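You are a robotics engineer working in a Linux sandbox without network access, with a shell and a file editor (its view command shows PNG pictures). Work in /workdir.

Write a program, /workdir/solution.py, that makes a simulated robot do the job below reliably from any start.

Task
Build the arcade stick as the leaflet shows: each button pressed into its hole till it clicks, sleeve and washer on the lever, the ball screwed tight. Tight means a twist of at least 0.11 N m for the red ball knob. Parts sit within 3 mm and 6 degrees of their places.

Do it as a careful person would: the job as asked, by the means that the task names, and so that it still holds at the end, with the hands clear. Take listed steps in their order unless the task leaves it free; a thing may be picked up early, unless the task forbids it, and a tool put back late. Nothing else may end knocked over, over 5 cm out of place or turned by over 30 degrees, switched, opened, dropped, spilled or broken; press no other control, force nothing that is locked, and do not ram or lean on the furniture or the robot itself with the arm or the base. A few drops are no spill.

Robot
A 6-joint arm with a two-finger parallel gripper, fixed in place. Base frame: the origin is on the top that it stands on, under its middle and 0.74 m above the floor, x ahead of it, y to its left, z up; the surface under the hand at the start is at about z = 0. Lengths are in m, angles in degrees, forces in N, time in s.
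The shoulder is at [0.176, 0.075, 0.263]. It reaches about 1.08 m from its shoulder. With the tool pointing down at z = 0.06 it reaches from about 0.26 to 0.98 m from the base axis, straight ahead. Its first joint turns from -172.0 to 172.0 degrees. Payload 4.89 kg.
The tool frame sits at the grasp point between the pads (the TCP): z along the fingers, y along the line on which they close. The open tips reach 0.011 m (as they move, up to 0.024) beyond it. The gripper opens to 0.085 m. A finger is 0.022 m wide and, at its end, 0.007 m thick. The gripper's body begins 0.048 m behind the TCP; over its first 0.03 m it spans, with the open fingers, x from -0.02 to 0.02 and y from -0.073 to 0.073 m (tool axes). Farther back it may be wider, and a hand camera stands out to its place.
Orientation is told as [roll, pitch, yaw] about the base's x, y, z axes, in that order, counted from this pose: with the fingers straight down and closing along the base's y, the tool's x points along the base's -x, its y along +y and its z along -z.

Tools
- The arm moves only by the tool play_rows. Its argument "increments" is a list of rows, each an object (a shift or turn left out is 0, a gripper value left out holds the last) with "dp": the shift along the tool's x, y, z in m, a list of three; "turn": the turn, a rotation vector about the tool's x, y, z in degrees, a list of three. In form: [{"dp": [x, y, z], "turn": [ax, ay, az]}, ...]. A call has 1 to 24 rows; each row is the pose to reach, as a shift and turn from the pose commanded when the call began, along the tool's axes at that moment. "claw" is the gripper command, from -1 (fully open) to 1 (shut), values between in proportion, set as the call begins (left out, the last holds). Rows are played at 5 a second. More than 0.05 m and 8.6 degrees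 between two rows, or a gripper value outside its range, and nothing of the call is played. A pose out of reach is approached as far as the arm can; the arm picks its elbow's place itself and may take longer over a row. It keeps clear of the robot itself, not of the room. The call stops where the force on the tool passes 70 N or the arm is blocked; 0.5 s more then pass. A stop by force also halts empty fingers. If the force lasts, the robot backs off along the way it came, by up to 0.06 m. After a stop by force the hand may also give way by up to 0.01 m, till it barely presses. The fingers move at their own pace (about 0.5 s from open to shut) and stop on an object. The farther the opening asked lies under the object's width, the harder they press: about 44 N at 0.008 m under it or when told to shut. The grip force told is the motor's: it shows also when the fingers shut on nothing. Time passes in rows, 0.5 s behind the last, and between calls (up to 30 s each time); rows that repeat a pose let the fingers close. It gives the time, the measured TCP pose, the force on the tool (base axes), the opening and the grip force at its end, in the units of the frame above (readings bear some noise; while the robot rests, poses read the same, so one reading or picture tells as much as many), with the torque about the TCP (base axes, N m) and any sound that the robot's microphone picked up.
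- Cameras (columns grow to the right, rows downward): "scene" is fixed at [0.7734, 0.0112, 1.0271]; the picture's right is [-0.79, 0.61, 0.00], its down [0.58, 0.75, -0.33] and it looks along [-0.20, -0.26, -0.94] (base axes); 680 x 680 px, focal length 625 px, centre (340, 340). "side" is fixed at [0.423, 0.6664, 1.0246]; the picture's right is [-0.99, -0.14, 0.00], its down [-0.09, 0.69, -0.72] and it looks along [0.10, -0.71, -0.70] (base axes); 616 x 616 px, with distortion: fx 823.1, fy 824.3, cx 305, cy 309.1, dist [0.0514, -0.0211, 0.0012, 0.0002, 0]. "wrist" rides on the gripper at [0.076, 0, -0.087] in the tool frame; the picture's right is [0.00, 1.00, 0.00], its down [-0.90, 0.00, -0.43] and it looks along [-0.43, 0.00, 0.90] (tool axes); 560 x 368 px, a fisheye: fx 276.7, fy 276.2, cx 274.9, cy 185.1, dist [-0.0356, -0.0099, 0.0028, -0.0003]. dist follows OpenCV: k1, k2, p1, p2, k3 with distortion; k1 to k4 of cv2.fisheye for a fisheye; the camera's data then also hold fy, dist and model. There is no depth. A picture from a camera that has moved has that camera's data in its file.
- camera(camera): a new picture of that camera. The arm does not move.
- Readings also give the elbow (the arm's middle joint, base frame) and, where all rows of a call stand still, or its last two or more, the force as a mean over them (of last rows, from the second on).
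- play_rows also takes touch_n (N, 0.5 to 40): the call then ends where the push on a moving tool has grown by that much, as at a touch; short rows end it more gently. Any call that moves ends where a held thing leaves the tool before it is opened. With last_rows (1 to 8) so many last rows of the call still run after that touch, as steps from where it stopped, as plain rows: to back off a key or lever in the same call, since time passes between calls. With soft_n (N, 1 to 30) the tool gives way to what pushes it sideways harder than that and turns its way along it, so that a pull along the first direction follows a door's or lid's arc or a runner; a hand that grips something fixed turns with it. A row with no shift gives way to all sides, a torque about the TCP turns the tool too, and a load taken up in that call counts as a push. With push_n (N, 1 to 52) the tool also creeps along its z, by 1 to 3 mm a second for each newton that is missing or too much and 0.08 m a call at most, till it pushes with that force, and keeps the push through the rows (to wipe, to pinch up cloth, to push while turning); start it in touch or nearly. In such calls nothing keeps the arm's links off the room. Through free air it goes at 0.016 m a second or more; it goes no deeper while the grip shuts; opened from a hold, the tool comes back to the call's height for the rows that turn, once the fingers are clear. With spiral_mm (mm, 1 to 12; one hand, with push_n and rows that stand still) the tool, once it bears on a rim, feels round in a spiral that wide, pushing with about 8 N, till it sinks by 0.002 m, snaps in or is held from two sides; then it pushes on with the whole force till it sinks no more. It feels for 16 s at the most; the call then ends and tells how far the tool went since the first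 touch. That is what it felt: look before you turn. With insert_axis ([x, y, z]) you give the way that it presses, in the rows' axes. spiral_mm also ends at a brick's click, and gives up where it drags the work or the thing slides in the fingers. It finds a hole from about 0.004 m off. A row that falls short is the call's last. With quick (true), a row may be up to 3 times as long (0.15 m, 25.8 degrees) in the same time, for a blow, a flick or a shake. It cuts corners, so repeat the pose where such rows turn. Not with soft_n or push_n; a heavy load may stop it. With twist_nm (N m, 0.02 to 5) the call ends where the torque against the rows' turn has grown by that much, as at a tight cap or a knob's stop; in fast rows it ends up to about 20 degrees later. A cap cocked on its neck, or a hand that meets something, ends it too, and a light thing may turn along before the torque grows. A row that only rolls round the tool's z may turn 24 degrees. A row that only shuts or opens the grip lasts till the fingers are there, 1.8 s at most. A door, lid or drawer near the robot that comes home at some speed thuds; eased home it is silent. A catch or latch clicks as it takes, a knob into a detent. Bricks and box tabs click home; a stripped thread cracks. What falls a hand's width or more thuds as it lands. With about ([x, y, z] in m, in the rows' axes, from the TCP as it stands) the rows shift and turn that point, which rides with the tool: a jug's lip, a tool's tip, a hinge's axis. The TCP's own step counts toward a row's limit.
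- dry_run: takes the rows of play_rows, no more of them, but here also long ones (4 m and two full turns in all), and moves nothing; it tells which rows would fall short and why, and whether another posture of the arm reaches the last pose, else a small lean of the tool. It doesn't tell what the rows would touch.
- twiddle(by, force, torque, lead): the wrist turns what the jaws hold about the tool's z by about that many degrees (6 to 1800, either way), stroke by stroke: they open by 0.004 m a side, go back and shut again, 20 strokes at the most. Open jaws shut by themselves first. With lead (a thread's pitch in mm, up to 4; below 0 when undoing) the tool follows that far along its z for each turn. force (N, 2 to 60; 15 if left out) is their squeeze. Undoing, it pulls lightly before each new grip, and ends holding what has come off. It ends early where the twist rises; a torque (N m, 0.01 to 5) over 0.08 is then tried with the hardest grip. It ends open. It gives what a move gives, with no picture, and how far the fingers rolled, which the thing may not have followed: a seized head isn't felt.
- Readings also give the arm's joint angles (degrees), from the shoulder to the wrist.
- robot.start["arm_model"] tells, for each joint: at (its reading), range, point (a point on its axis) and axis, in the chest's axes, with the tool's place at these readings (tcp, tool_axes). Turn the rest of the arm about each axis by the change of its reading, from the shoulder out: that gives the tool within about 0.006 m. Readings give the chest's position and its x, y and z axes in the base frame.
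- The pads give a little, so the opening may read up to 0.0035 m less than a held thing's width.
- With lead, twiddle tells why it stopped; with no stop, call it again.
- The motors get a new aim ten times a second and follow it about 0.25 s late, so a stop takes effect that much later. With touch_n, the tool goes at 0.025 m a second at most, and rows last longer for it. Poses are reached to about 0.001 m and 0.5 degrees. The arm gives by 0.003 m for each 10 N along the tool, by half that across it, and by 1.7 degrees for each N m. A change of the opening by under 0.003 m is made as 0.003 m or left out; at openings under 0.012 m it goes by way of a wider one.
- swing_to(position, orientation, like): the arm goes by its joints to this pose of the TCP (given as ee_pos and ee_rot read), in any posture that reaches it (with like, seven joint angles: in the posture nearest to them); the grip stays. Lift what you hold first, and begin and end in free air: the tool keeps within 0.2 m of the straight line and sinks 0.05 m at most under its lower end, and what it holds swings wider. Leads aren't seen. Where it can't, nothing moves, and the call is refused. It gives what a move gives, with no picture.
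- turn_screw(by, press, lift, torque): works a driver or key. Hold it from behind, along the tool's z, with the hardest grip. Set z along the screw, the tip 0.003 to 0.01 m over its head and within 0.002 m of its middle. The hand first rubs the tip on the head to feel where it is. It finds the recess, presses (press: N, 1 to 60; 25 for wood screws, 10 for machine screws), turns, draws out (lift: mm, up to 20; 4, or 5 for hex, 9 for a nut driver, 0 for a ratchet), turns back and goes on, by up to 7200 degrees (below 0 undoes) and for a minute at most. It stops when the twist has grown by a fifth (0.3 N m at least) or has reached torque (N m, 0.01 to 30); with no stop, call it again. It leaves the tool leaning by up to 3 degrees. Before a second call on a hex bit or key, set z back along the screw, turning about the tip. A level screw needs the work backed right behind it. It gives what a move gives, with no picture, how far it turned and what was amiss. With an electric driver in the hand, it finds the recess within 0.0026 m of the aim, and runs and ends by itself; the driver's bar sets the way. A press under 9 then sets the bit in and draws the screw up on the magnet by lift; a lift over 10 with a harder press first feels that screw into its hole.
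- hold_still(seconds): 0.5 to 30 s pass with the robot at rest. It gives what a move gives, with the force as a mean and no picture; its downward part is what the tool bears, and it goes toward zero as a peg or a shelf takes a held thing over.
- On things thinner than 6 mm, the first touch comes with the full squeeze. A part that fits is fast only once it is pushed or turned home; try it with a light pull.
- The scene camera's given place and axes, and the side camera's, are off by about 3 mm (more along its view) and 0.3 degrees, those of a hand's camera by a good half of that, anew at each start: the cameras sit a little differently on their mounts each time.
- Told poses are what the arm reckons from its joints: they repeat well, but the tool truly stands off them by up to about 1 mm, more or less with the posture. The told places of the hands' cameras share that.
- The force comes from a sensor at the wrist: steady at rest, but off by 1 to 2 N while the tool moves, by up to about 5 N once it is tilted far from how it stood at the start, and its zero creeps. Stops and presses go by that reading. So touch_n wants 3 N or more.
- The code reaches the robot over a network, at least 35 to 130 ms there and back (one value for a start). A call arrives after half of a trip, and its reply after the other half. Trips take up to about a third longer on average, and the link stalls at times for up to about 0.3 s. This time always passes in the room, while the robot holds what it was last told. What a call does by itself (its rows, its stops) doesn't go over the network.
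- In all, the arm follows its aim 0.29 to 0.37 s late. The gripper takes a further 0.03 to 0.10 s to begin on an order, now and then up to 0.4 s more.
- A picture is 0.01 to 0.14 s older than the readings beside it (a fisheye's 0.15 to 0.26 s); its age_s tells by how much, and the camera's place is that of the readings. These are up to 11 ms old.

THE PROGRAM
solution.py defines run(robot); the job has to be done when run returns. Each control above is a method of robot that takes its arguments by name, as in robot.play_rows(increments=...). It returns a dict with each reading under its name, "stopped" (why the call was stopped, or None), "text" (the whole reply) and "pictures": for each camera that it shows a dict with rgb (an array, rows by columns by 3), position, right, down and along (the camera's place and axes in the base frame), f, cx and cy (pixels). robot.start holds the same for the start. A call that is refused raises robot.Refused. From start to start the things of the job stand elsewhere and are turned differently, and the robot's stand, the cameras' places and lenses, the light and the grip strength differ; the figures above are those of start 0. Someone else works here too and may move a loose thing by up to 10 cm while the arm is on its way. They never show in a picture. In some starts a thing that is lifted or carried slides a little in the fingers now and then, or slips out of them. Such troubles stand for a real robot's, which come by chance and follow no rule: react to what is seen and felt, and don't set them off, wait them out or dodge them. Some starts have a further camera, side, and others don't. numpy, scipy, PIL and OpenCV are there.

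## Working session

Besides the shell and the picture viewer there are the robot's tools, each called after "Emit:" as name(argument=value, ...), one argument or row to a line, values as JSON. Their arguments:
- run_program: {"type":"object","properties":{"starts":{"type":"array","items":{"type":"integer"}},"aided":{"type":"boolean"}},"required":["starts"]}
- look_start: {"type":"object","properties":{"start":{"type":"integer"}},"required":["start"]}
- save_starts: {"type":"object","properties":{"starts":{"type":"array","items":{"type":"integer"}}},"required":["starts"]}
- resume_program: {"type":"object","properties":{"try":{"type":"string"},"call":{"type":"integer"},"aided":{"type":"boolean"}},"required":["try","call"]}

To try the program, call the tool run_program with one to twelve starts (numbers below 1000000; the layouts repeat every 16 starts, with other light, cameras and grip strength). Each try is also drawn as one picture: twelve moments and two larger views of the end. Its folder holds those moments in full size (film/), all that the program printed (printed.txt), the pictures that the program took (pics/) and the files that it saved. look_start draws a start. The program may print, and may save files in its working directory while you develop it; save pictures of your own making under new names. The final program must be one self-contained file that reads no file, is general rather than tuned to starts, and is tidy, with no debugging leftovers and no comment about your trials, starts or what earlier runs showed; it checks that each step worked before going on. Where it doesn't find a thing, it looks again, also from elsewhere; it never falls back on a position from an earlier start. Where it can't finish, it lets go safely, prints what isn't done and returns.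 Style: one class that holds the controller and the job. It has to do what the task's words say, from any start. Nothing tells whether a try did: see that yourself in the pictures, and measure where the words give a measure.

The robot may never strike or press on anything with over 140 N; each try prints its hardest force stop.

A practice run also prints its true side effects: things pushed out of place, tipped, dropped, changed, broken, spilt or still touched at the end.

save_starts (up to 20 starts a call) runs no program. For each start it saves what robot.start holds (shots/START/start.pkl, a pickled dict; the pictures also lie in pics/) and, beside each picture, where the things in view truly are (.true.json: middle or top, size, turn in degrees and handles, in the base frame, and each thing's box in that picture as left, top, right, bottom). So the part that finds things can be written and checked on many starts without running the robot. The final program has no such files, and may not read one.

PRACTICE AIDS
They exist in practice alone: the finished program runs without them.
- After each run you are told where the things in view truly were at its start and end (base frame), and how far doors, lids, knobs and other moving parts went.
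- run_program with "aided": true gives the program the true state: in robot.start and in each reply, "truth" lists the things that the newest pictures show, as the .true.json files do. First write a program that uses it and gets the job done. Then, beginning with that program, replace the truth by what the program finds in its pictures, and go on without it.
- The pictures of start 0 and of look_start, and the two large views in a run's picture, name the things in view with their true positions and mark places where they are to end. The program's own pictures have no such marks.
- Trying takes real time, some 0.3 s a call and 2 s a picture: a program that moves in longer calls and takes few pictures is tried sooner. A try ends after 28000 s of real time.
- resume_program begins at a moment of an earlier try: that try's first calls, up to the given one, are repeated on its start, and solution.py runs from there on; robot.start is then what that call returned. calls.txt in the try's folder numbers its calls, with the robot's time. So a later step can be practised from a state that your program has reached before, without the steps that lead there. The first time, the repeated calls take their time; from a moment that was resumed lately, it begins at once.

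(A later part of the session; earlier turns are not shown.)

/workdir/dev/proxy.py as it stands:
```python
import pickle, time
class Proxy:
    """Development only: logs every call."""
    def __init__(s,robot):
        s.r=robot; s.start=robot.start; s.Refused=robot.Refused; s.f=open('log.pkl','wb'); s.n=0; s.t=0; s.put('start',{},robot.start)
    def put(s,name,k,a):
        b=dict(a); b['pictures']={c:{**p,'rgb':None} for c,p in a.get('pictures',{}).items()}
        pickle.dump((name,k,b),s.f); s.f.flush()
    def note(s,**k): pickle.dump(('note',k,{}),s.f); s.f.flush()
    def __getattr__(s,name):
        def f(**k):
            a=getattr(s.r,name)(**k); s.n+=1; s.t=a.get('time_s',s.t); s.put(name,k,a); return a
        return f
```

```bash
cd /workdir && cat mk.sh && wc -l src/*.py && cat src/a_head.py
```

```text
#!/bin/bash
# mk.sh: dev build ; mk.sh final ; mk.sh resume RUN CALL
cd /workdir; cat src/a_head.py src/b_vision.py src/c_motion.py src/d_see.py src/e_job.py > solution.py
if [ "$1" != final ]; then
  if [ "$1" = resume ]; then python3 - $2 $3 >> solution.py <<'P'
import sys,pickle
f=open(f'runs/{sys.argv[1]}/log.pkl','rb'); st=None
while True:
    try: n,k,a=pickle.load(f)
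    except EOFError: break
    if n=='note' and k['n']<=int(sys.argv[2]): st=k['state']
print(f'RESUME="{pickle.dumps(st).hex()}"')
P
  else echo 'RESUME=None' >> solution.py; fi
  cat dev/proxy.py dev/hooks.py >> solution.py
fi
python3 -c "import solution" && wc -l solution.py
  238 src/a_head.py
  371 src/b_vision.py
  296 src/c_motion.py
  243 src/d_see.py
  275 src/e_job.py
 1423 total
"""Builds the arcade stick of the leaflet: ten buttons, then sleeve, washer and ball.

Lengths are in metres and angles in degrees. A pose is a position and a matrix whose
columns are its axes, both in the robot's base frame.
"""
import itertools
from types import SimpleNamespace as Record

import cv2
import numpy as np
from scipy import ndimage
from scipy.optimize import least_squares
from scipy.spatial.transform import Rotation

MM = 0.001
X, Y, UP = np.eye(3)
DOWN = np.diag([-1.0, 1.0, -1.0])

# The kit. Places are told from the middle of the panel, with y towards the leaflet.
LEAFLET_PLAN = [
    ("white", 50, 70), ("orange", 90, 70),
    ("red", -8, 10), ("blue", 32, 24), ("yellow", 72, 24), ("green", 112, 18),
    ("yellow", -13, -31), ("green", 27, -17), ("red", 67, -17), ("blue", 107, -23),
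]
HOLES = np.array([[x, y, 0] for _, x, y in LEAFLET_PLAN]) * MM
HOLE_RADII = np.array([12.5] * 2 + [15.5] * 8) * MM
LEVER = np.array([-88, -5, 0]) * MM
STEPS = [(name, hole) for (name, _, _), hole in zip(LEAFLET_PLAN, HOLES)]
STEPS += [(name, LEVER) for name in ("sleeve", "washer", "ball")]
THREAD_PITCH, THREAD_TURNS = 1 * MM, 6
TIGHT = 0.2  # N m, well over the 0.11 that the task asks for
HARDEST_PRESS = 56  # N
LEVER_HEIGHT, RING_RADIUS = 33 * MM, 30 * MM
LABEL = np.array([[-136, -85.5], [-46, -85.5], [-58, -68.3], [-136, -68.3]]) * MM
BOARD_TOP, PANEL_TOP = 9 * MM, 64 * MM
CASE_HALF = np.array([145, 95, 27.5]) * MM
BOARD_HALF = np.array([320, 155, 4.5]) * MM
SHEET_HALF = np.array([210, 150, 2]) * MM
SHEET_LEAN = 61.0
SHEET_DRAWINGS = np.array([[[-160, 105], [-85, 92], [-100, 42], [-177, 60]],
                           [[-41, -59], [57, -75], [45, -135], [-55, -112]],
                           [[77, -66], [189, -66], [189, -135], [77, -135]]]) * MM
BOARD_BEHIND, SHEET_BEHIND = 50 * MM, 306 * MM
PEG_SEAT = 17 * MM
# Told from the board's middle: its pegs, and the walls beside and behind the table.
PEGS = np.array([[-200, 35, 0], [-200, 100, 0], [262, 35, 0]]) * MM
WALLS = [-0.665 * X, 0.4 * Y]


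def make_shape(pieces, hold, depth, tilts, entry, seat):
    """A turned part, from convex pieces of (height, radius) in mm about its middle.

    The pads take it at the height `hold`, that is `depth` behind their tips. `tilts` are the
    angles off upright at which it stands, lies and, less often, leans on something. Its
    middle is `entry` over the panel where it begins to fit, and `seat` once it is home.
    """
    pieces = [np.array(piece) * MM for piece in pieces]
    half, radius = np.vstack(pieces).max(axis=0)
    return Record(pieces=pieces, half=half, radius=radius, hold=hold * MM, depth=depth * MM,
                  tilts=tilts, entry=entry * MM, seat=seat * MM)


def button_shape(rim):
    return make_shape([[(-16, rim - 3.7), (-14.5, rim - 2.2), (6, rim - 2.2)],
                       [(6, rim), (10, rim), (11, rim - 1)],
                       [(11, rim - 4.1), (13.5, rim - 4.1), (15.3, rim - 6.7), (16, 2)]],
                      8, 7, (0, 83, 25, 55, 115, 150), 16, -6)


BUTTON, SMALL_BUTTON = button_shape(16.8), button_shape(13.8)
SLEEVE = make_shape([[(-11.5, 7), (11.5, 7)]], 8.5, 10.5, (0, 90, 55), 44.5, 11.5)
WASHER = make_shape([[(-1.2, 19), (1.2, 19)]], 0, 5, (0, 14, 28), 24.2, 1.2)
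BALL = make_shape([[(17.5 * np.cos(a), 17.5 * np.sin(a)) for a in np.radians(np.linspace(0, 153, 14))]],
                  0, 11, (0,), 48.6, 39.8)
SHAPES = {"red": BUTTON, "blue": BUTTON, "yellow": BUTTON, "green": BUTTON, "orange": SMALL_BUTTON,
          "white": SMALL_BUTTON, "sleeve": SLEEVE, "washer": WASHER, "ball": BALL}
KIN = {**{name: name for name in SHAPES}, "ball": "red", "sleeve": "white"}  # alike from afar
CELL = 2.5 * MM
SURVEYS = [[(-0.25, 0.07), (-0.25, -0.2), (0.25, -0.2), (0.25, 0.07), (0, 0.1)],
           [(-0.33, 0.22), (-0.46, -0.05), (-0.3, -0.34), (0, -0.28), (0.3, -0.34), (0.46, -0.05),
            (0.33, 0.22), (0.12, 0.06), (-0.12, 0.06)]]
BORES = {"sleeve": 4.8 * MM, "washer": 8.2 * MM}
# Middle hue, half width of the hues and least saturation.
HUES = {"red": (357, 14, 0.42), "ball": (357, 14, 0.42), "orange": (27, 11, 0.56),
        "yellow": (57, 12, 0.5), "green": (145, 17, 0.42), "blue": (228, 11, 0.52)}
COLOUR_AXES = np.array([[0.33, 0.33, 0.33], [1.8, -1.8, 0], [1, 1, -2]], np.float32).T

# The arm, its stand and its hand.
SHOULDER = np.array([0.06, 0.0, 0.263])
UPPER_ARM, FOREARM, WRIST_SIDE, WRIST_NECK, HAND = 0.425, 0.392, 0.134, 0.1, 0.2421
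JOINT_LOW = np.array([-169, -70, 8, -60, 22, -174])
JOINT_HIGH = np.array([169, 110, 162, 210, 158, 174])
STAND_MIDDLE, STAND_HALF = np.array([0.012, -0.045, 0.085]), np.array([0.15, 0.178, 0.017])
POLE = np.array([-0.085, -0.168, 0.6])
LENS = np.array([0.076, 0.0, -0.087])
FULL_GAP = 0.085
# Where the pads may take a part: how far behind their tips, and how far beside their middle.
PINCHES = np.array([(11, 0), (7.5, 3), (5, 3), (3, 7), (3, 8.5), (1.5, 0)]) * MM


def turn(axis, angle):
    """The rotation by an angle about an axis; a stack of them for many angles."""
    return Rotation.from_rotvec(np.multiply.outer(np.radians(angle), axis)).as_matrix()


def unit(vectors):
    return vectors / (np.linalg.norm(vectors, axis=-1, keepdims=True) + 1e-12)


def angle_between(a, b):
    return np.degrees(np.arccos(np.clip(np.sum(unit(a) * unit(b), axis=-1), -1, 1)))


def bearing(vector):
    return np.degrees(np.arctan2(vector[1], vector[0]))


def frame_along(axis):
    """The frame that the shortest turn gives whose z is the axis."""
    hinge = np.cross(UP, axis)
    return turn(unit(hinge) if np.linalg.norm(hinge) > 1e-9 else X, angle_between(UP, axis))


def circle(radius, count):
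    angles = np.arange(count) * 2 * np.pi / count
    return radius * np.stack([np.cos(angles), np.sin(angles), 0 * angles], axis=1)


def corners(low, high):
    return np.array(list(itertools.product(*zip(low, high))))


# ---------------------------------------------------------------- the arm's geometry

def solve_arm(position, axes, spare=5):
    """Joint angles for tool poses, elbow up; NaN where a joint has less than `spare` left."""
    wrist = position - HAND * axes[..., 2] - SHOULDER
    with np.errstate(invalid="ignore", divide="ignore"):
        heading = (np.arctan2(wrist[..., 1], wrist[..., 0])
                   - np.arcsin(WRIST_SIDE / np.hypot(wrist[..., 0], wrist[..., 1])))
        ahead = np.stack([np.cos(heading), np.sin(heading), 0 * heading], axis=-1)
        side = np.cross(UP, ahead)
        neck = unit(np.cross(axes[..., 2], side))
        end = wrist - WRIST_NECK * neck
        out, rise = np.sum(end * ahead, axis=-1), end[..., 2]
        elbow = np.arccos((out ** 2 + rise ** 2 - UPPER_ARM ** 2 - FOREARM ** 2)
                          / (2 * UPPER_ARM * FOREARM))
        lift = np.arctan2(out, rise) - np.arctan2(FOREARM * np.sin(elbow),
                                                  UPPER_ARM + FOREARM * np.cos(elbow))
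        pitch = lift + elbow - np.arctan2(-neck[..., 2], np.sum(neck * ahead, axis=-1))
        swing = np.arccos(np.sum(axes[..., 2] * side, axis=-1))
        roll = np.arctan2(np.sum(axes[..., 1] * neck, axis=-1), -np.sum(axes[..., 0] * neck, axis=-1))
    joints = np.degrees(np.stack([heading, lift, elbow, pitch, swing, roll], axis=-1))
    allowed = (joints >= JOINT_LOW + spare) & (joints <= JOINT_HIGH - spare)
    return np.where(allowed.all(axis=-1, keepdims=True), joints, np.nan)


def arm_chain(joints):
    """The tool's poses for rows of joint angles, and the centres of balls that cover the links.

    Six balls are on the upper arm, then seven on the forearm and the rest on the wrist.
    """
    heading, lift, elbow, pitch, swing, roll = np.radians(joints).T[..., None]
    ahead = np.cos(heading) * X + np.sin(heading) * Y
    side = np.cross(UP, ahead)
    knee = SHOULDER + UPPER_ARM * (np.sin(lift) * ahead + np.cos(lift) * UP)
    end = knee + FOREARM * (np.sin(lift + elbow) * ahead + np.cos(lift + elbow) * UP)
    neck = np.cos(lift + elbow - pitch) * ahead - np.sin(lift + elbow - pitch) * UP
    z = np.cos(swing) * side + np.sin(swing) * np.cross(side, neck)
    x = -np.cos(roll) * neck - np.sin(roll) * np.cross(z, neck)
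    wrist = end + WRIST_SIDE * side + WRIST_NECK * neck
    links = list(np.linspace(SHOULDER, knee, 6) + WRIST_SIDE * side)
    links += [end + share * (knee - end) for share in np.linspace(0.12, 0.9, 7)]
    links += [end + offset * side for offset in (-0.012, 0.04, 0.09)]
    links += [wrist - offset * neck for offset in (0.12, 0.06)] + [wrist - 0.02 * z, wrist + 0.03 * z]
    return wrist + HAND * z, np.stack([x, np.cross(z, x), z], axis=-1), np.stack(links, axis=1)


def tip_reach(gap):
    """How far the fingertips stand beyond the grasp point at an opening."""
    return np.interp(gap, [0, 0.014, 0.034, 0.05, 0.07, 0.085],
                     [0.024, 0.0242, 0.0232, 0.021, 0.0163, 0.011])


def hand_balls(gap):
    """Balls (x, y, z, radius in tool axes) that cover the gripper and its camera."""
    tip, pad = tip_reach(gap), gap / 2
    finger = [(x, pad + y, tip - back, 0.0015) for x in (-0.01, -0.005, 0, 0.005, 0.01)
              for y in (0.001, 0.006) for back in (0.001, 0.007, 0.013)]
    finger += [(x, pad + radius, tip - back, radius + 0.001) for x in (-0.007, 0.007)
               for back, radius in ((0.02, 0.004), (0.027, 0.006), (0.035, 0.007))]
    knuckle, root = np.array([pad + 0.02, tip - 0.052]), np.array([0.052 + 0.1 * gap, -0.075])
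    finger += [(x, *(knuckle + share * (root - knuckle)), 0.014)
               for x in (-0.007, 0.007) for share in (0, 0.33, 0.67, 1)]
    finger += [(x, pad + 0.007, tip - 0.046, 0.009) for x in (-0.012, 0.012)]
    finger += [(0, pad / 2 + 0.012, -0.05, 0.022), (0, 0.04, -0.088, 0.025)]
    body = [(0, 0, z, 0.044) for z in (-0.105, -0.135, -0.17)]
    body += [(0.081, y, -0.102, 0.027) for y in (-0.01, 0.01)] + [(0.055, 0, -0.125, 0.028)]
    body += [(-0.046, 0, z, 0.028) for z in (-0.098, -0.124)]
    return np.vstack([finger, np.array(finger) * [1, -1, 1, 1], body])


def solid_distance(solid, points):
    """Signed distance to a box (three half sizes) or a cylinder (radius and half length)."""
    local = np.abs((points - solid.centre) @ solid.axes)
    if len(solid.half) == 2:
        local = np.stack([np.hypot(local[..., 0], local[..., 1]), local[..., 2]], axis=-1)
    beyond = local - solid.half
    return np.linalg.norm(np.maximum(beyond, 0), axis=-1) + np.minimum(beyond.max(axis=-1), 0)


def make_solid(centre, axes, *half):
    return Record(centre=np.asarray(centre, float), axes=axes, half=np.array(half))


def make_part(name, centre, axis=UP, score=0.0, doubtful=False):
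    return Record(name=name, shape=SHAPES[name], centre=np.asarray(centre, float), axis=axis,
                  score=score, doubtful=doubtful)


def is_upright(part):
    return angle_between(part.axis, UP) < 10


def apart(part, other):
    return np.linalg.norm((part.centre - other.centre)[:2])


def part_solid(part):
    return make_solid(part.centre, frame_along(part.axis), part.shape.radius, part.shape.half)


def rest_height(shape, axis):
    """How high a part's middle is above the surface on which it rests with this axis."""
    heights, radii = np.vstack(shape.pieces).T
    return np.max(radii * np.hypot(axis[0], axis[1]) - heights * axis[2])
```

```bash
cd /workdir && cat src/b_vision.py
```

```text
# ---------------------------------------------------------------- pictures

def make_view(picture, error=(0,) * 6):
    """A picture with its camera, corrected by a shift and a turn (radians) in the camera's axes."""
    left, _, right = np.linalg.svd(np.column_stack([picture[key] for key in ("right", "down", "along")]))
    rgb = cv2.GaussianBlur(np.asarray(picture["rgb"], np.float32), (0, 0), 0.7)
    view = Record(rgb=rgb, tone=np.log(rgb + 15), origin=np.array(picture["position"], float),
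                  axes=left @ right, focal=np.array([picture["f"], picture.get("fy", picture["f"])]),
                  middle=np.array([picture["cx"], picture["cy"]]) - 0.5,
                  fisheye=np.array(picture["dist"]) if picture.get("model") == "fisheye" else None,
                  boxes=[], clear=np.pad(np.ones(np.subtract(rgb.shape[:2], 6), np.float32), 3))
    if view.fisheye is not None:
        rows, columns = np.indices(view.clear.shape)
        view.clear[np.hypot(columns - view.middle[0], rows - view.middle[1]) > 0.95 * view.focal[0]] = 0
    return corrected(view, np.asarray(error, float))


def corrected(view, error):
    return Record(**{**vars(view), "origin": view.origin + view.axes @ error[:3], "clear": view.clear.copy(),
                     "axes": view.axes @ Rotation.from_rotvec(error[3:]).as_matrix()})


def project(view, points):
    local = (points - view.origin) @ view.axes
    if view.fisheye is None:
        return local[..., :2] / np.maximum(local[..., 2:], 0.02) * view.focal + view.middle
    off_axis = np.linalg.norm(local[..., :2], axis=-1, keepdims=True) + 1e-12
    angle = np.arctan2(off_axis, local[..., 2:])
    bent = angle * np.polyval(np.r_[view.fisheye[::-1], 1], np.minimum(angle, 1.6) ** 2)
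    return local[..., :2] / off_axis * bent * view.focal + view.middle


def sample(image, pixels):
    """The image's values at an array of pixels; zero outside it."""
    flat = np.asarray(pixels, np.float32).reshape(-1, 2)
    padded = np.pad(flat, ((0, -len(flat) % 1000 + 1000), (0, 0))).reshape(-1, 1000, 2)
    values = cv2.remap(image, padded, None, cv2.INTER_LINEAR).reshape(-1, *image.shape[2:])
    return values[:len(flat)].reshape(*pixels.shape[:-1], *image.shape[2:])


def hidden(view, bodies):
    """A copy of a view in which convex bodies, each given by its corners, count as not seen."""
    view = corrected(view, np.zeros(6))
    for points in bodies:
        if len(points) <= 16:
            points = np.vstack([np.linspace(a, b, 9) for a, b in itertools.combinations(points, 2)])
        points = points[unit(points - view.origin) @ view.axes[:, 2] > 0.2]
        if len(points):
            hull = cv2.convexHull(np.round(project(view, points)).astype(np.int32))
            cv2.fillConvexPoly(view.clear, hull, 0)
            cv2.polylines(view.clear, [hull], True, 0, 3)
    return view


def in_sight(view, points):
    """Whether none of the boxes that stand about lies between the camera and points."""
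    free = np.ones(points.shape[:-1], bool)
    for box in view.boxes:
        start, ways = (view.origin - box.centre) @ box.axes, (points - view.origin) @ box.axes + 1e-9
        middle, half = -start / ways, box.half / np.abs(ways)
        free &= np.maximum((middle - half).max(axis=-1), 0) > np.minimum((middle + half).min(axis=-1), 1)
    return free


def piece_points(part, count=32):
    """The corners of each convex piece of a part."""
    frame = frame_along(part.axis)
    return [part.centre + np.vstack([circle(radius, count) + height * UP for height, radius in piece]) @ frame.T
            for piece in part.shape.pieces]


def hand_bodies(gap):
    """Convex bodies, in tool axes, that cover what the hand camera sees of the gripper."""
    tip, pad = tip_reach(gap), gap / 2
    finger = [corners([-0.011, pad, tip - 0.04], [0.011, pad + 0.0075, tip]),
              corners([-0.008, pad, tip - 0.04], [0.008, pad + 0.014, tip - 0.013]),
              corners([-0.02, pad - 0.001, -0.08], [0.02, pad + 0.04, tip - 0.038])]
    palm = corners([-0.02, -0.07, -0.08], [0.02, 0.07, tip - 0.058])
    return finger + [body * [1, -1, 1] for body in finger] + [palm]


def over_surroundings(channel):
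    """How far a channel lies over its median in a wide window."""
    low, scale = channel.min(), 255 / (np.ptp(channel) + 1e-6)
    return channel - low - cv2.medianBlur(((channel - low) * scale + 0.5).astype(np.uint8), 121) / scale


def colour_map(view, name, on_panel=False):
    """How well each pixel fits the colour of a part, from 0 to 1."""
    hue, saturation, value = cv2.split(cv2.cvtColor(np.minimum(view.rgb / 255, 1), cv2.COLOR_RGB2HSV))
    if name in HUES:
        middle, width, least = HUES[name]
        off = np.abs((hue - middle + 180) % 360 - 180)
        return (np.clip((width - off) / 5 + 0.5, 0, 1) * np.clip((saturation - least) / 0.12 + 0.5, 0, 1)
                * np.clip(value / 0.06 - 1, 0, 1))
    blue = view.tone[..., 2] - view.tone[..., 0]
    if name == "washer":
        cue = -over_surroundings(view.tone[..., 1]) / 0.2
    elif on_panel:
        cue = -over_surroundings(np.clip(blue, 0, 0.5)) / 0.055
    else:
        cue = over_surroundings(paleness(view)) / 0.2
    return np.float32(np.clip(blue / 0.06 + 1, 0, 1) * (saturation < 0.42) * np.clip(cue - 0.5, 0, 1))


def paleness(view):
    return view.tone.min(axis=2)


def greenness(view):
    return 2 * (view.tone[..., 1] - view.tone[..., 0])


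def blob_scores(colours, shape):
    """How much a colour map of the table looks like a lone part of a shape at each cell."""
    smooth = ndimage.gaussian_filter(colours, 1.2)

    def ring(radius):
        return np.sort([np.roll(smooth, shift, axis=(0, 1))
                        for shift in np.round(circle(radius / CELL, 16)[:, :2]).astype(int)], axis=0)

    if shape is WASHER:
        return ring(13 * MM)[:8].mean(axis=0) - 0.5 * (smooth + ring(24 * MM)[8])
    inside = (ndimage.gaussian_filter(colours, 1.7) + ndimage.gaussian_filter(colours, 3.5)) / 2
    return inside - ring(np.hypot(shape.radius, shape.half) + 8 * MM)[-3:].mean(axis=0)


def find_edges(view, pixels, normals, reach, kind="step"):
    """Looks along normals for a colour step, a rise in brightness or a dark line.

    Gives the offsets in pixels, and weights from 0 (nothing there) to 1; NaN where it is hidden.
    """
    steps = np.arange(-reach - 2, reach + 2.01, 0.5)
    across = normals[:, None, ::-1] * [1, -1]
    line = pixels[:, None] + steps[:, None] * normals[:, None]
    strips = [sample(view.rgb, line + shift * across) for shift in (-1, 0, 1)]
    profile = sum(strips) / 3
    grey = profile.mean(axis=2)
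    if kind == "line":
        response = np.minimum(grey[:, :-8], grey[:, 8:]) + (grey[:, :-8] + grey[:, 8:]) / 2 - 2 * grey[:, 4:-4]
    elif kind == "rise":
        response = grey[:, 6:-2] - grey[:, 2:-6]
    else:
        response = (np.linalg.norm((profile[:, 6:-2] - profile[:, 2:-6]) @ COLOUR_AXES, axis=2)
                    - np.linalg.norm((strips[2] - strips[0])[:, 4:-4] @ COLOUR_AXES, axis=2))
    steps, inner = steps[5:-5], response[:, 1:-1]
    peaks = np.where((inner >= response[:, :-2]) & (inner > response[:, 2:]), np.maximum(inner, 0), 0)
    rows, best = np.arange(len(pixels)), np.argmax(peaks * np.exp(-(steps / reach) ** 2), axis=1)
    before, peak, after = (response[rows, best + shift] for shift in range(3))
    offsets = steps[best] + np.clip(0.25 * (after - before) / (2 * peak - before - after + 1e-6), -0.25, 0.25)
    contrast = peaks[rows, best] / (grey[rows, best + 5] + 25)
    weights = np.clip((contrast - 0.03) / 0.08 if kind == "step" else (contrast - 0.1) / 0.15, 0, 1)
    return offsets, np.where(sample(view.clear, pixels) > 0.99, weights, np.nan)


def outline(view, part):
    """Points on a part's visible edges, their normals in the picture, and which lie on its rim."""
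    pieces = piece_points(part)
    pixels = [project(view, piece).astype(np.float32) for piece in pieces]
    hulls = [cv2.convexHull(flat, returnPoints=False)[:, 0] for flat in pixels]
    loops = [(piece[hull], True) for piece, hull in zip(pieces, hulls)]
    facing = part.axis @ unit(view.origin - part.centre)
    if part.name in BORES and abs(facing) > 0.45:
        end = part.centre + np.sign(facing) * part.shape.half * part.axis
        radii = [BORES[part.name]] + [part.shape.radius] * (part.shape is SLEEVE)
        loops += [(end + circle(radius, 32) @ frame_along(part.axis).T, False) for radius in radii]
    found = []
    for index, (loop, outer) in enumerate(loops):
        loop = np.vstack([loop, loop[:1]])
        flat = project(view, loop)
        lengths = np.r_[0, np.cumsum(np.linalg.norm(np.diff(flat, axis=0), axis=1))]
        marks = np.arange(0, lengths[-1], 2.0)
        points = np.stack([np.interp(marks, lengths, column) for column in loop.T], axis=1)
        normals = unit(np.diff(flat, axis=0))[np.searchsorted(lengths, marks, "right") - 1, ::-1] * [1, -1]
        keep, seen = np.ones(len(points), bool), project(view, points)
        for other in set(range(len(pieces))) - {index} if outer else ():
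            polygon = pixels[other][hulls[other]]
            sides = unit(np.roll(polygon, -1, axis=0) - polygon)[:, ::-1] * [1, -1]
            keep &= (seen @ sides.T - np.sum(polygon * sides, axis=1)).max(axis=1) > 0.3
        found.append((points[keep], normals[keep], np.full(keep.sum(), outer)))
    return [np.concatenate(column) for column in zip(*found)]


def displaced(part, motion, score=0.0):
    """A part shifted, and turned about its middle by a rotation vector in radians."""
    axis = Rotation.from_rotvec(motion[3:]).apply(part.axis)
    return make_part(part.name, part.centre + motion[:3], axis, score)


def fit_part(views, part, freedoms, reaches=(3, 2.5, 2)):
    """Fits a part's outline to the edges in views; its score is the share of the outline that fits.

    Each row of `freedoms` is a motion that the part may make, as large as it is likely to be.
    """
    freedoms, amounts, fitted = np.asarray(freedoms, float), np.zeros(len(freedoms)), part
    for reach in reaches:
        found = []
        for view in views:
            points, normals, _ = outline(view, fitted)
            pixels = project(view, points)
            moves = freedoms[:, None, :3] + np.cross(freedoms[:, None, 3:], points - fitted.centre)
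            slopes = np.sum((project(view, points + 0.01 * moves) - pixels) * normals, axis=2).T / 0.01
            offsets, weights = find_edges(view, pixels, normals, reach)
            found.append((slopes, offsets, np.where(in_sight(view, points + MM * UP), weights, np.nan)))
        slopes, offsets, weights = (np.concatenate(column) for column in zip(*found))
        seen = np.isfinite(weights)
        if seen.sum() < 12:
            return displaced(part, np.zeros(6))
        slopes, offsets, weights, step = slopes[seen], offsets[seen], weights[seen], 0 * amounts
        for scale in (2.0, 1.0, 0.6, 0.6):
            trust = weights / (1 + ((offsets - slopes @ step) / scale) ** 2)
            step = np.linalg.solve(slopes.T * trust @ slopes + np.eye(len(step)),
                                   slopes.T @ (trust * offsets) - amounts)
        amounts = amounts + step
        fitting = weights @ np.exp(-(offsets - slopes @ step) ** 2)
        fitted = displaced(part, amounts @ freedoms, fitting / max(seen.sum(), 0.7 * len(seen)))
    return fitted


def slide_match(view, part, colours, span):
    """Slides a part over its surface to where its outline fits best."""
    points, normals, outer = outline(view, part)
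    pixels, normals, outer = project(view, points)[::2], normals[::2], outer[::2]
    slope = (project(view, part.centre + MM * np.array([X, Y])) - project(view, part.centre)) / MM
    steps = np.arange(-span, span + 0.1 * MM, 1.25 * MM)
    shifts = np.stack(np.meshgrid(steps, steps), axis=-1).reshape(-1, 2)
    moved = pixels + (shifts @ slope)[:, None]
    across, along = (np.sum((sample(view.tone, moved + way) - sample(view.tone, moved - way)) ** 2, axis=-1)
                     for way in (normals, normals[:, ::-1] * [1, -1]))
    scores = (across - along) / (across + along + 0.05)
    scores += outer * (sample(colours, moved - 2 * normals) - sample(colours, moved + 2 * normals))
    scores = np.mean(scores * sample(view.clear, moved), axis=1)
    return displaced(part, np.r_[shifts[np.argmax(scores)], 0, 0, 0, 0], scores.max())


def colour_share(view, part):
    """How much of a part on the panel has its colour, just within its outline."""
    points, normals, outer = outline(view, part)
    pixels = (project(view, points) - 3 * normals)[outer & in_sight(view, points + MM * UP)]
    return sample(colour_map(view, part.name, True), pixels).sum() / max(len(pixels), 1)


def ball_axis(views, ball):
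    """The axis that best explains dents in a ball's outline by its flat, and how clearly it does."""
    normals, dents, weights = [], [], []
    for view in views:
        sight = view.origin - ball.centre
        lean = BALL.radius / np.linalg.norm(sight)
        ways = (circle(np.sqrt(1 - lean ** 2), 120) + lean * UP) @ frame_along(sight).T
        pixels = project(view, ball.centre + (BALL.radius - MM) * ways)
        outward = project(view, ball.centre + BALL.radius * ways) - pixels
        scale = np.linalg.norm(outward, axis=1)
        offsets, trust = find_edges(view, pixels, unit(outward), np.round(3 * scale.mean()))
        dent, trust, basis = 1 - offsets / scale, np.nan_to_num(trust), circle(1, 120) + UP
        for _ in range(5):
            even = trust / (1 + (dent / 0.3) ** 2)
            dent = dent - basis @ np.linalg.solve(basis.T * even @ basis + np.eye(3), basis.T @ (even * dent))
        normals, dents, weights = normals + [ways], dents + [dent], weights + [trust]
    axes = np.array([yaw @ turn(X, tilt) @ UP for tilt in range(30, 180, 6)
                     for yaw in turn(UP, np.arange(0, 360, 6))])
    flat = rest_height(BALL, UP)
    expected = (BALL.radius - flat / np.maximum(-axes @ np.vstack(normals).T, flat / BALL.radius)) / MM
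    dents = np.concatenate(dents)
    gains = (np.minimum(dents ** 2, 1) - np.minimum((dents - expected) ** 2, 1)) @ np.concatenate(weights)
    return axes[np.argmax(gains)], gains.max()


def border(polygon, spacing):
    """Points along a flat, anticlockwise polygon and the outward normals there."""
    points, normals = [], []
    polygon = np.pad(np.array(polygon, float), ((0, 0), (0, 1)))
    for a, b in zip(polygon, np.roll(polygon, -1, axis=0)):
        count = max(1, int(np.linalg.norm(b - a) / spacing))
        points += [a + (index + 0.5) / count * (b - a) for index in range(count)]
        normals += [np.cross(unit(b - a), UP)] * count
    return np.array(points), np.array(normals)


def rectangle(half, inset=0.0):
    return (half[:2] - inset) * np.array([[1, 1], [-1, 1], [-1, -1], [1, -1]])


def case_polygons(holes):
    squares = [HOLES[hole, :2] + rectangle(np.full(2, HOLE_RADII[hole])) for hole in holes]
    return [rectangle(CASE_HALF, 2 * MM)] + [polygon[::-1] for polygon in squares + [LABEL]]


def search_flat(views, solid, polygons, channel, span, swing):
    """Shifts and turns a flat thing to where polygons on its face stand out most; gives it and how well.

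    The channel is high within an anticlockwise polygon and low within a clockwise one.
    """
    images = [channel(view) for view in views]
    points, normals = map(np.vstack, zip(*(border(polygon, 0.03) for polygon in polygons)))
    widths = np.resize([2, 14, 4, 9], len(points))[:, None] * MM
    marks = np.stack([points - widths * normals, points + widths * normals]) + solid.half[2] * UP

    def contrasts(poses):
        points = (solid.centre + (poses * [1, 1, 0])[:, None, None]
                  + marks @ (turn(UP, poses[:, 2]) @ solid.axes).transpose(0, 2, 1)[:, None])
        total = seen = 0
        for view, image in zip(views, images):
            pixels = project(view, points)
            values, clear = sample(image, pixels), sample(view.clear, pixels).min(axis=1)
            total = total + np.mean(clear * np.tanh((values[:, 0] - values[:, 1]) / 0.4), axis=1)
            seen = seen + clear.mean(axis=1)
        return total / np.maximum(seen, 0.6)

    step = np.array([0.02, 0.02, 8.0])
    ranges = [np.arange(-(limit // size), limit // size + 1) * size
              for limit, size in zip((span, span, swing), step)]
    poses = np.array(list(itertools.product(*ranges)))
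    around = np.array(list(itertools.product((-1, 0, 1), repeat=3)))
    for kept in (150, 40, 10, 4, 2, 1):
        scores = np.concatenate([contrasts(poses[first:first + 2000]) for first in range(0, len(poses), 2000)])
        best, step = poses[np.argsort(-scores)[:kept]], step / 2
        poses = np.unique((best[:, None] + around * step).reshape(-1, 3).round(6), axis=0)
    return (make_solid(solid.centre + best[0] * [1, 1, 0], turn(UP, best[0, 2]) @ solid.axes, *solid.half),
            scores.max())


def fit_case(views, case, holes, focus=None):
    """Fits the case to its empty holes and its print, above all near a place in focus.

    Gives the case, the share of its marks that fit and, with no focus, the hand camera's error.
    """
    ring = circle(1, 32)
    edge, edge_normals = border(rectangle(CASE_HALF, 2 * MM), 0.02)
    label, label_normals = border(LABEL, 0.008)
    groups = [(LEVER + circle(RING_RADIUS, 64), circle(1, 64), "line", 1.0),
              (label, label_normals, "rise", 0.5), (edge, -edge_normals, "rise", 0.2)]
    if len(holes):
        groups.append((np.vstack([HOLES[hole] + HOLE_RADII[hole] * ring for hole in holes]),
                       np.tile(ring, (len(holes), 1)), "rise", 1.0))
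    scales = np.r_[0.01, 0.01, 3, 0.5, np.array([2 * MM] * 3 + [0.004] * 3) * (focus is None)]

    def state(amounts):
        x, y, yaw, bleed, *error = amounts * scales
        return make_solid(case.centre + [x, y, 0], turn(UP, yaw) @ case.axes, *CASE_HALF), bleed, np.array(error)

    def pixels(view, moved, points):
        return project(view, moved.centre + (points + CASE_HALF[2] * UP) @ moved.axes.T)

    def misfit(amounts, matches):
        moved, bleed, error = state(amounts)
        cameras = [corrected(view, error) for view in views]
        return np.concatenate([amounts / 2] + [
            weights * (np.sum((pixels(cameras[index], moved, points) - found) * normals, axis=1)
                       + bleed * (kind == "rise"))
            for index, points, found, normals, weights, kind in matches])

    amounts = np.zeros(10)
    for reach in (9, 4, 2.5):
        (moved, _, error), matches, expected = state(amounts), [], 0
        for (index, view), (points, ways, kind, worth) in itertools.product(enumerate(views), groups):
            view = corrected(view, error)
            flat = pixels(view, moved, points)
            normals = unit(pixels(view, moved, points + MM * np.cross(ways, UP)) - flat)[:, ::-1] * [1, -1]
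            offsets, weights = find_edges(view, flat, normals, reach, kind)
            if focus is not None:
                worth = worth / np.hypot(1, np.linalg.norm(points - focus, axis=1) / 0.05)
            expected += np.sum(worth * np.isfinite(weights))
            matches.append((index, points, flat + offsets[:, None] * normals, normals,
                            worth * np.nan_to_num(weights), kind))
        amounts = least_squares(misfit, amounts, args=(matches,), loss="soft_l1", f_scale=0.4, max_nfev=20).x
    moved, _, error = state(amounts)
    weights = np.concatenate([match[4] for match in matches])
    fitting = weights @ (np.abs(misfit(amounts, matches)[len(amounts):]) < 1.2 * weights)
    return moved, fitting / max(expected, 8), error
```

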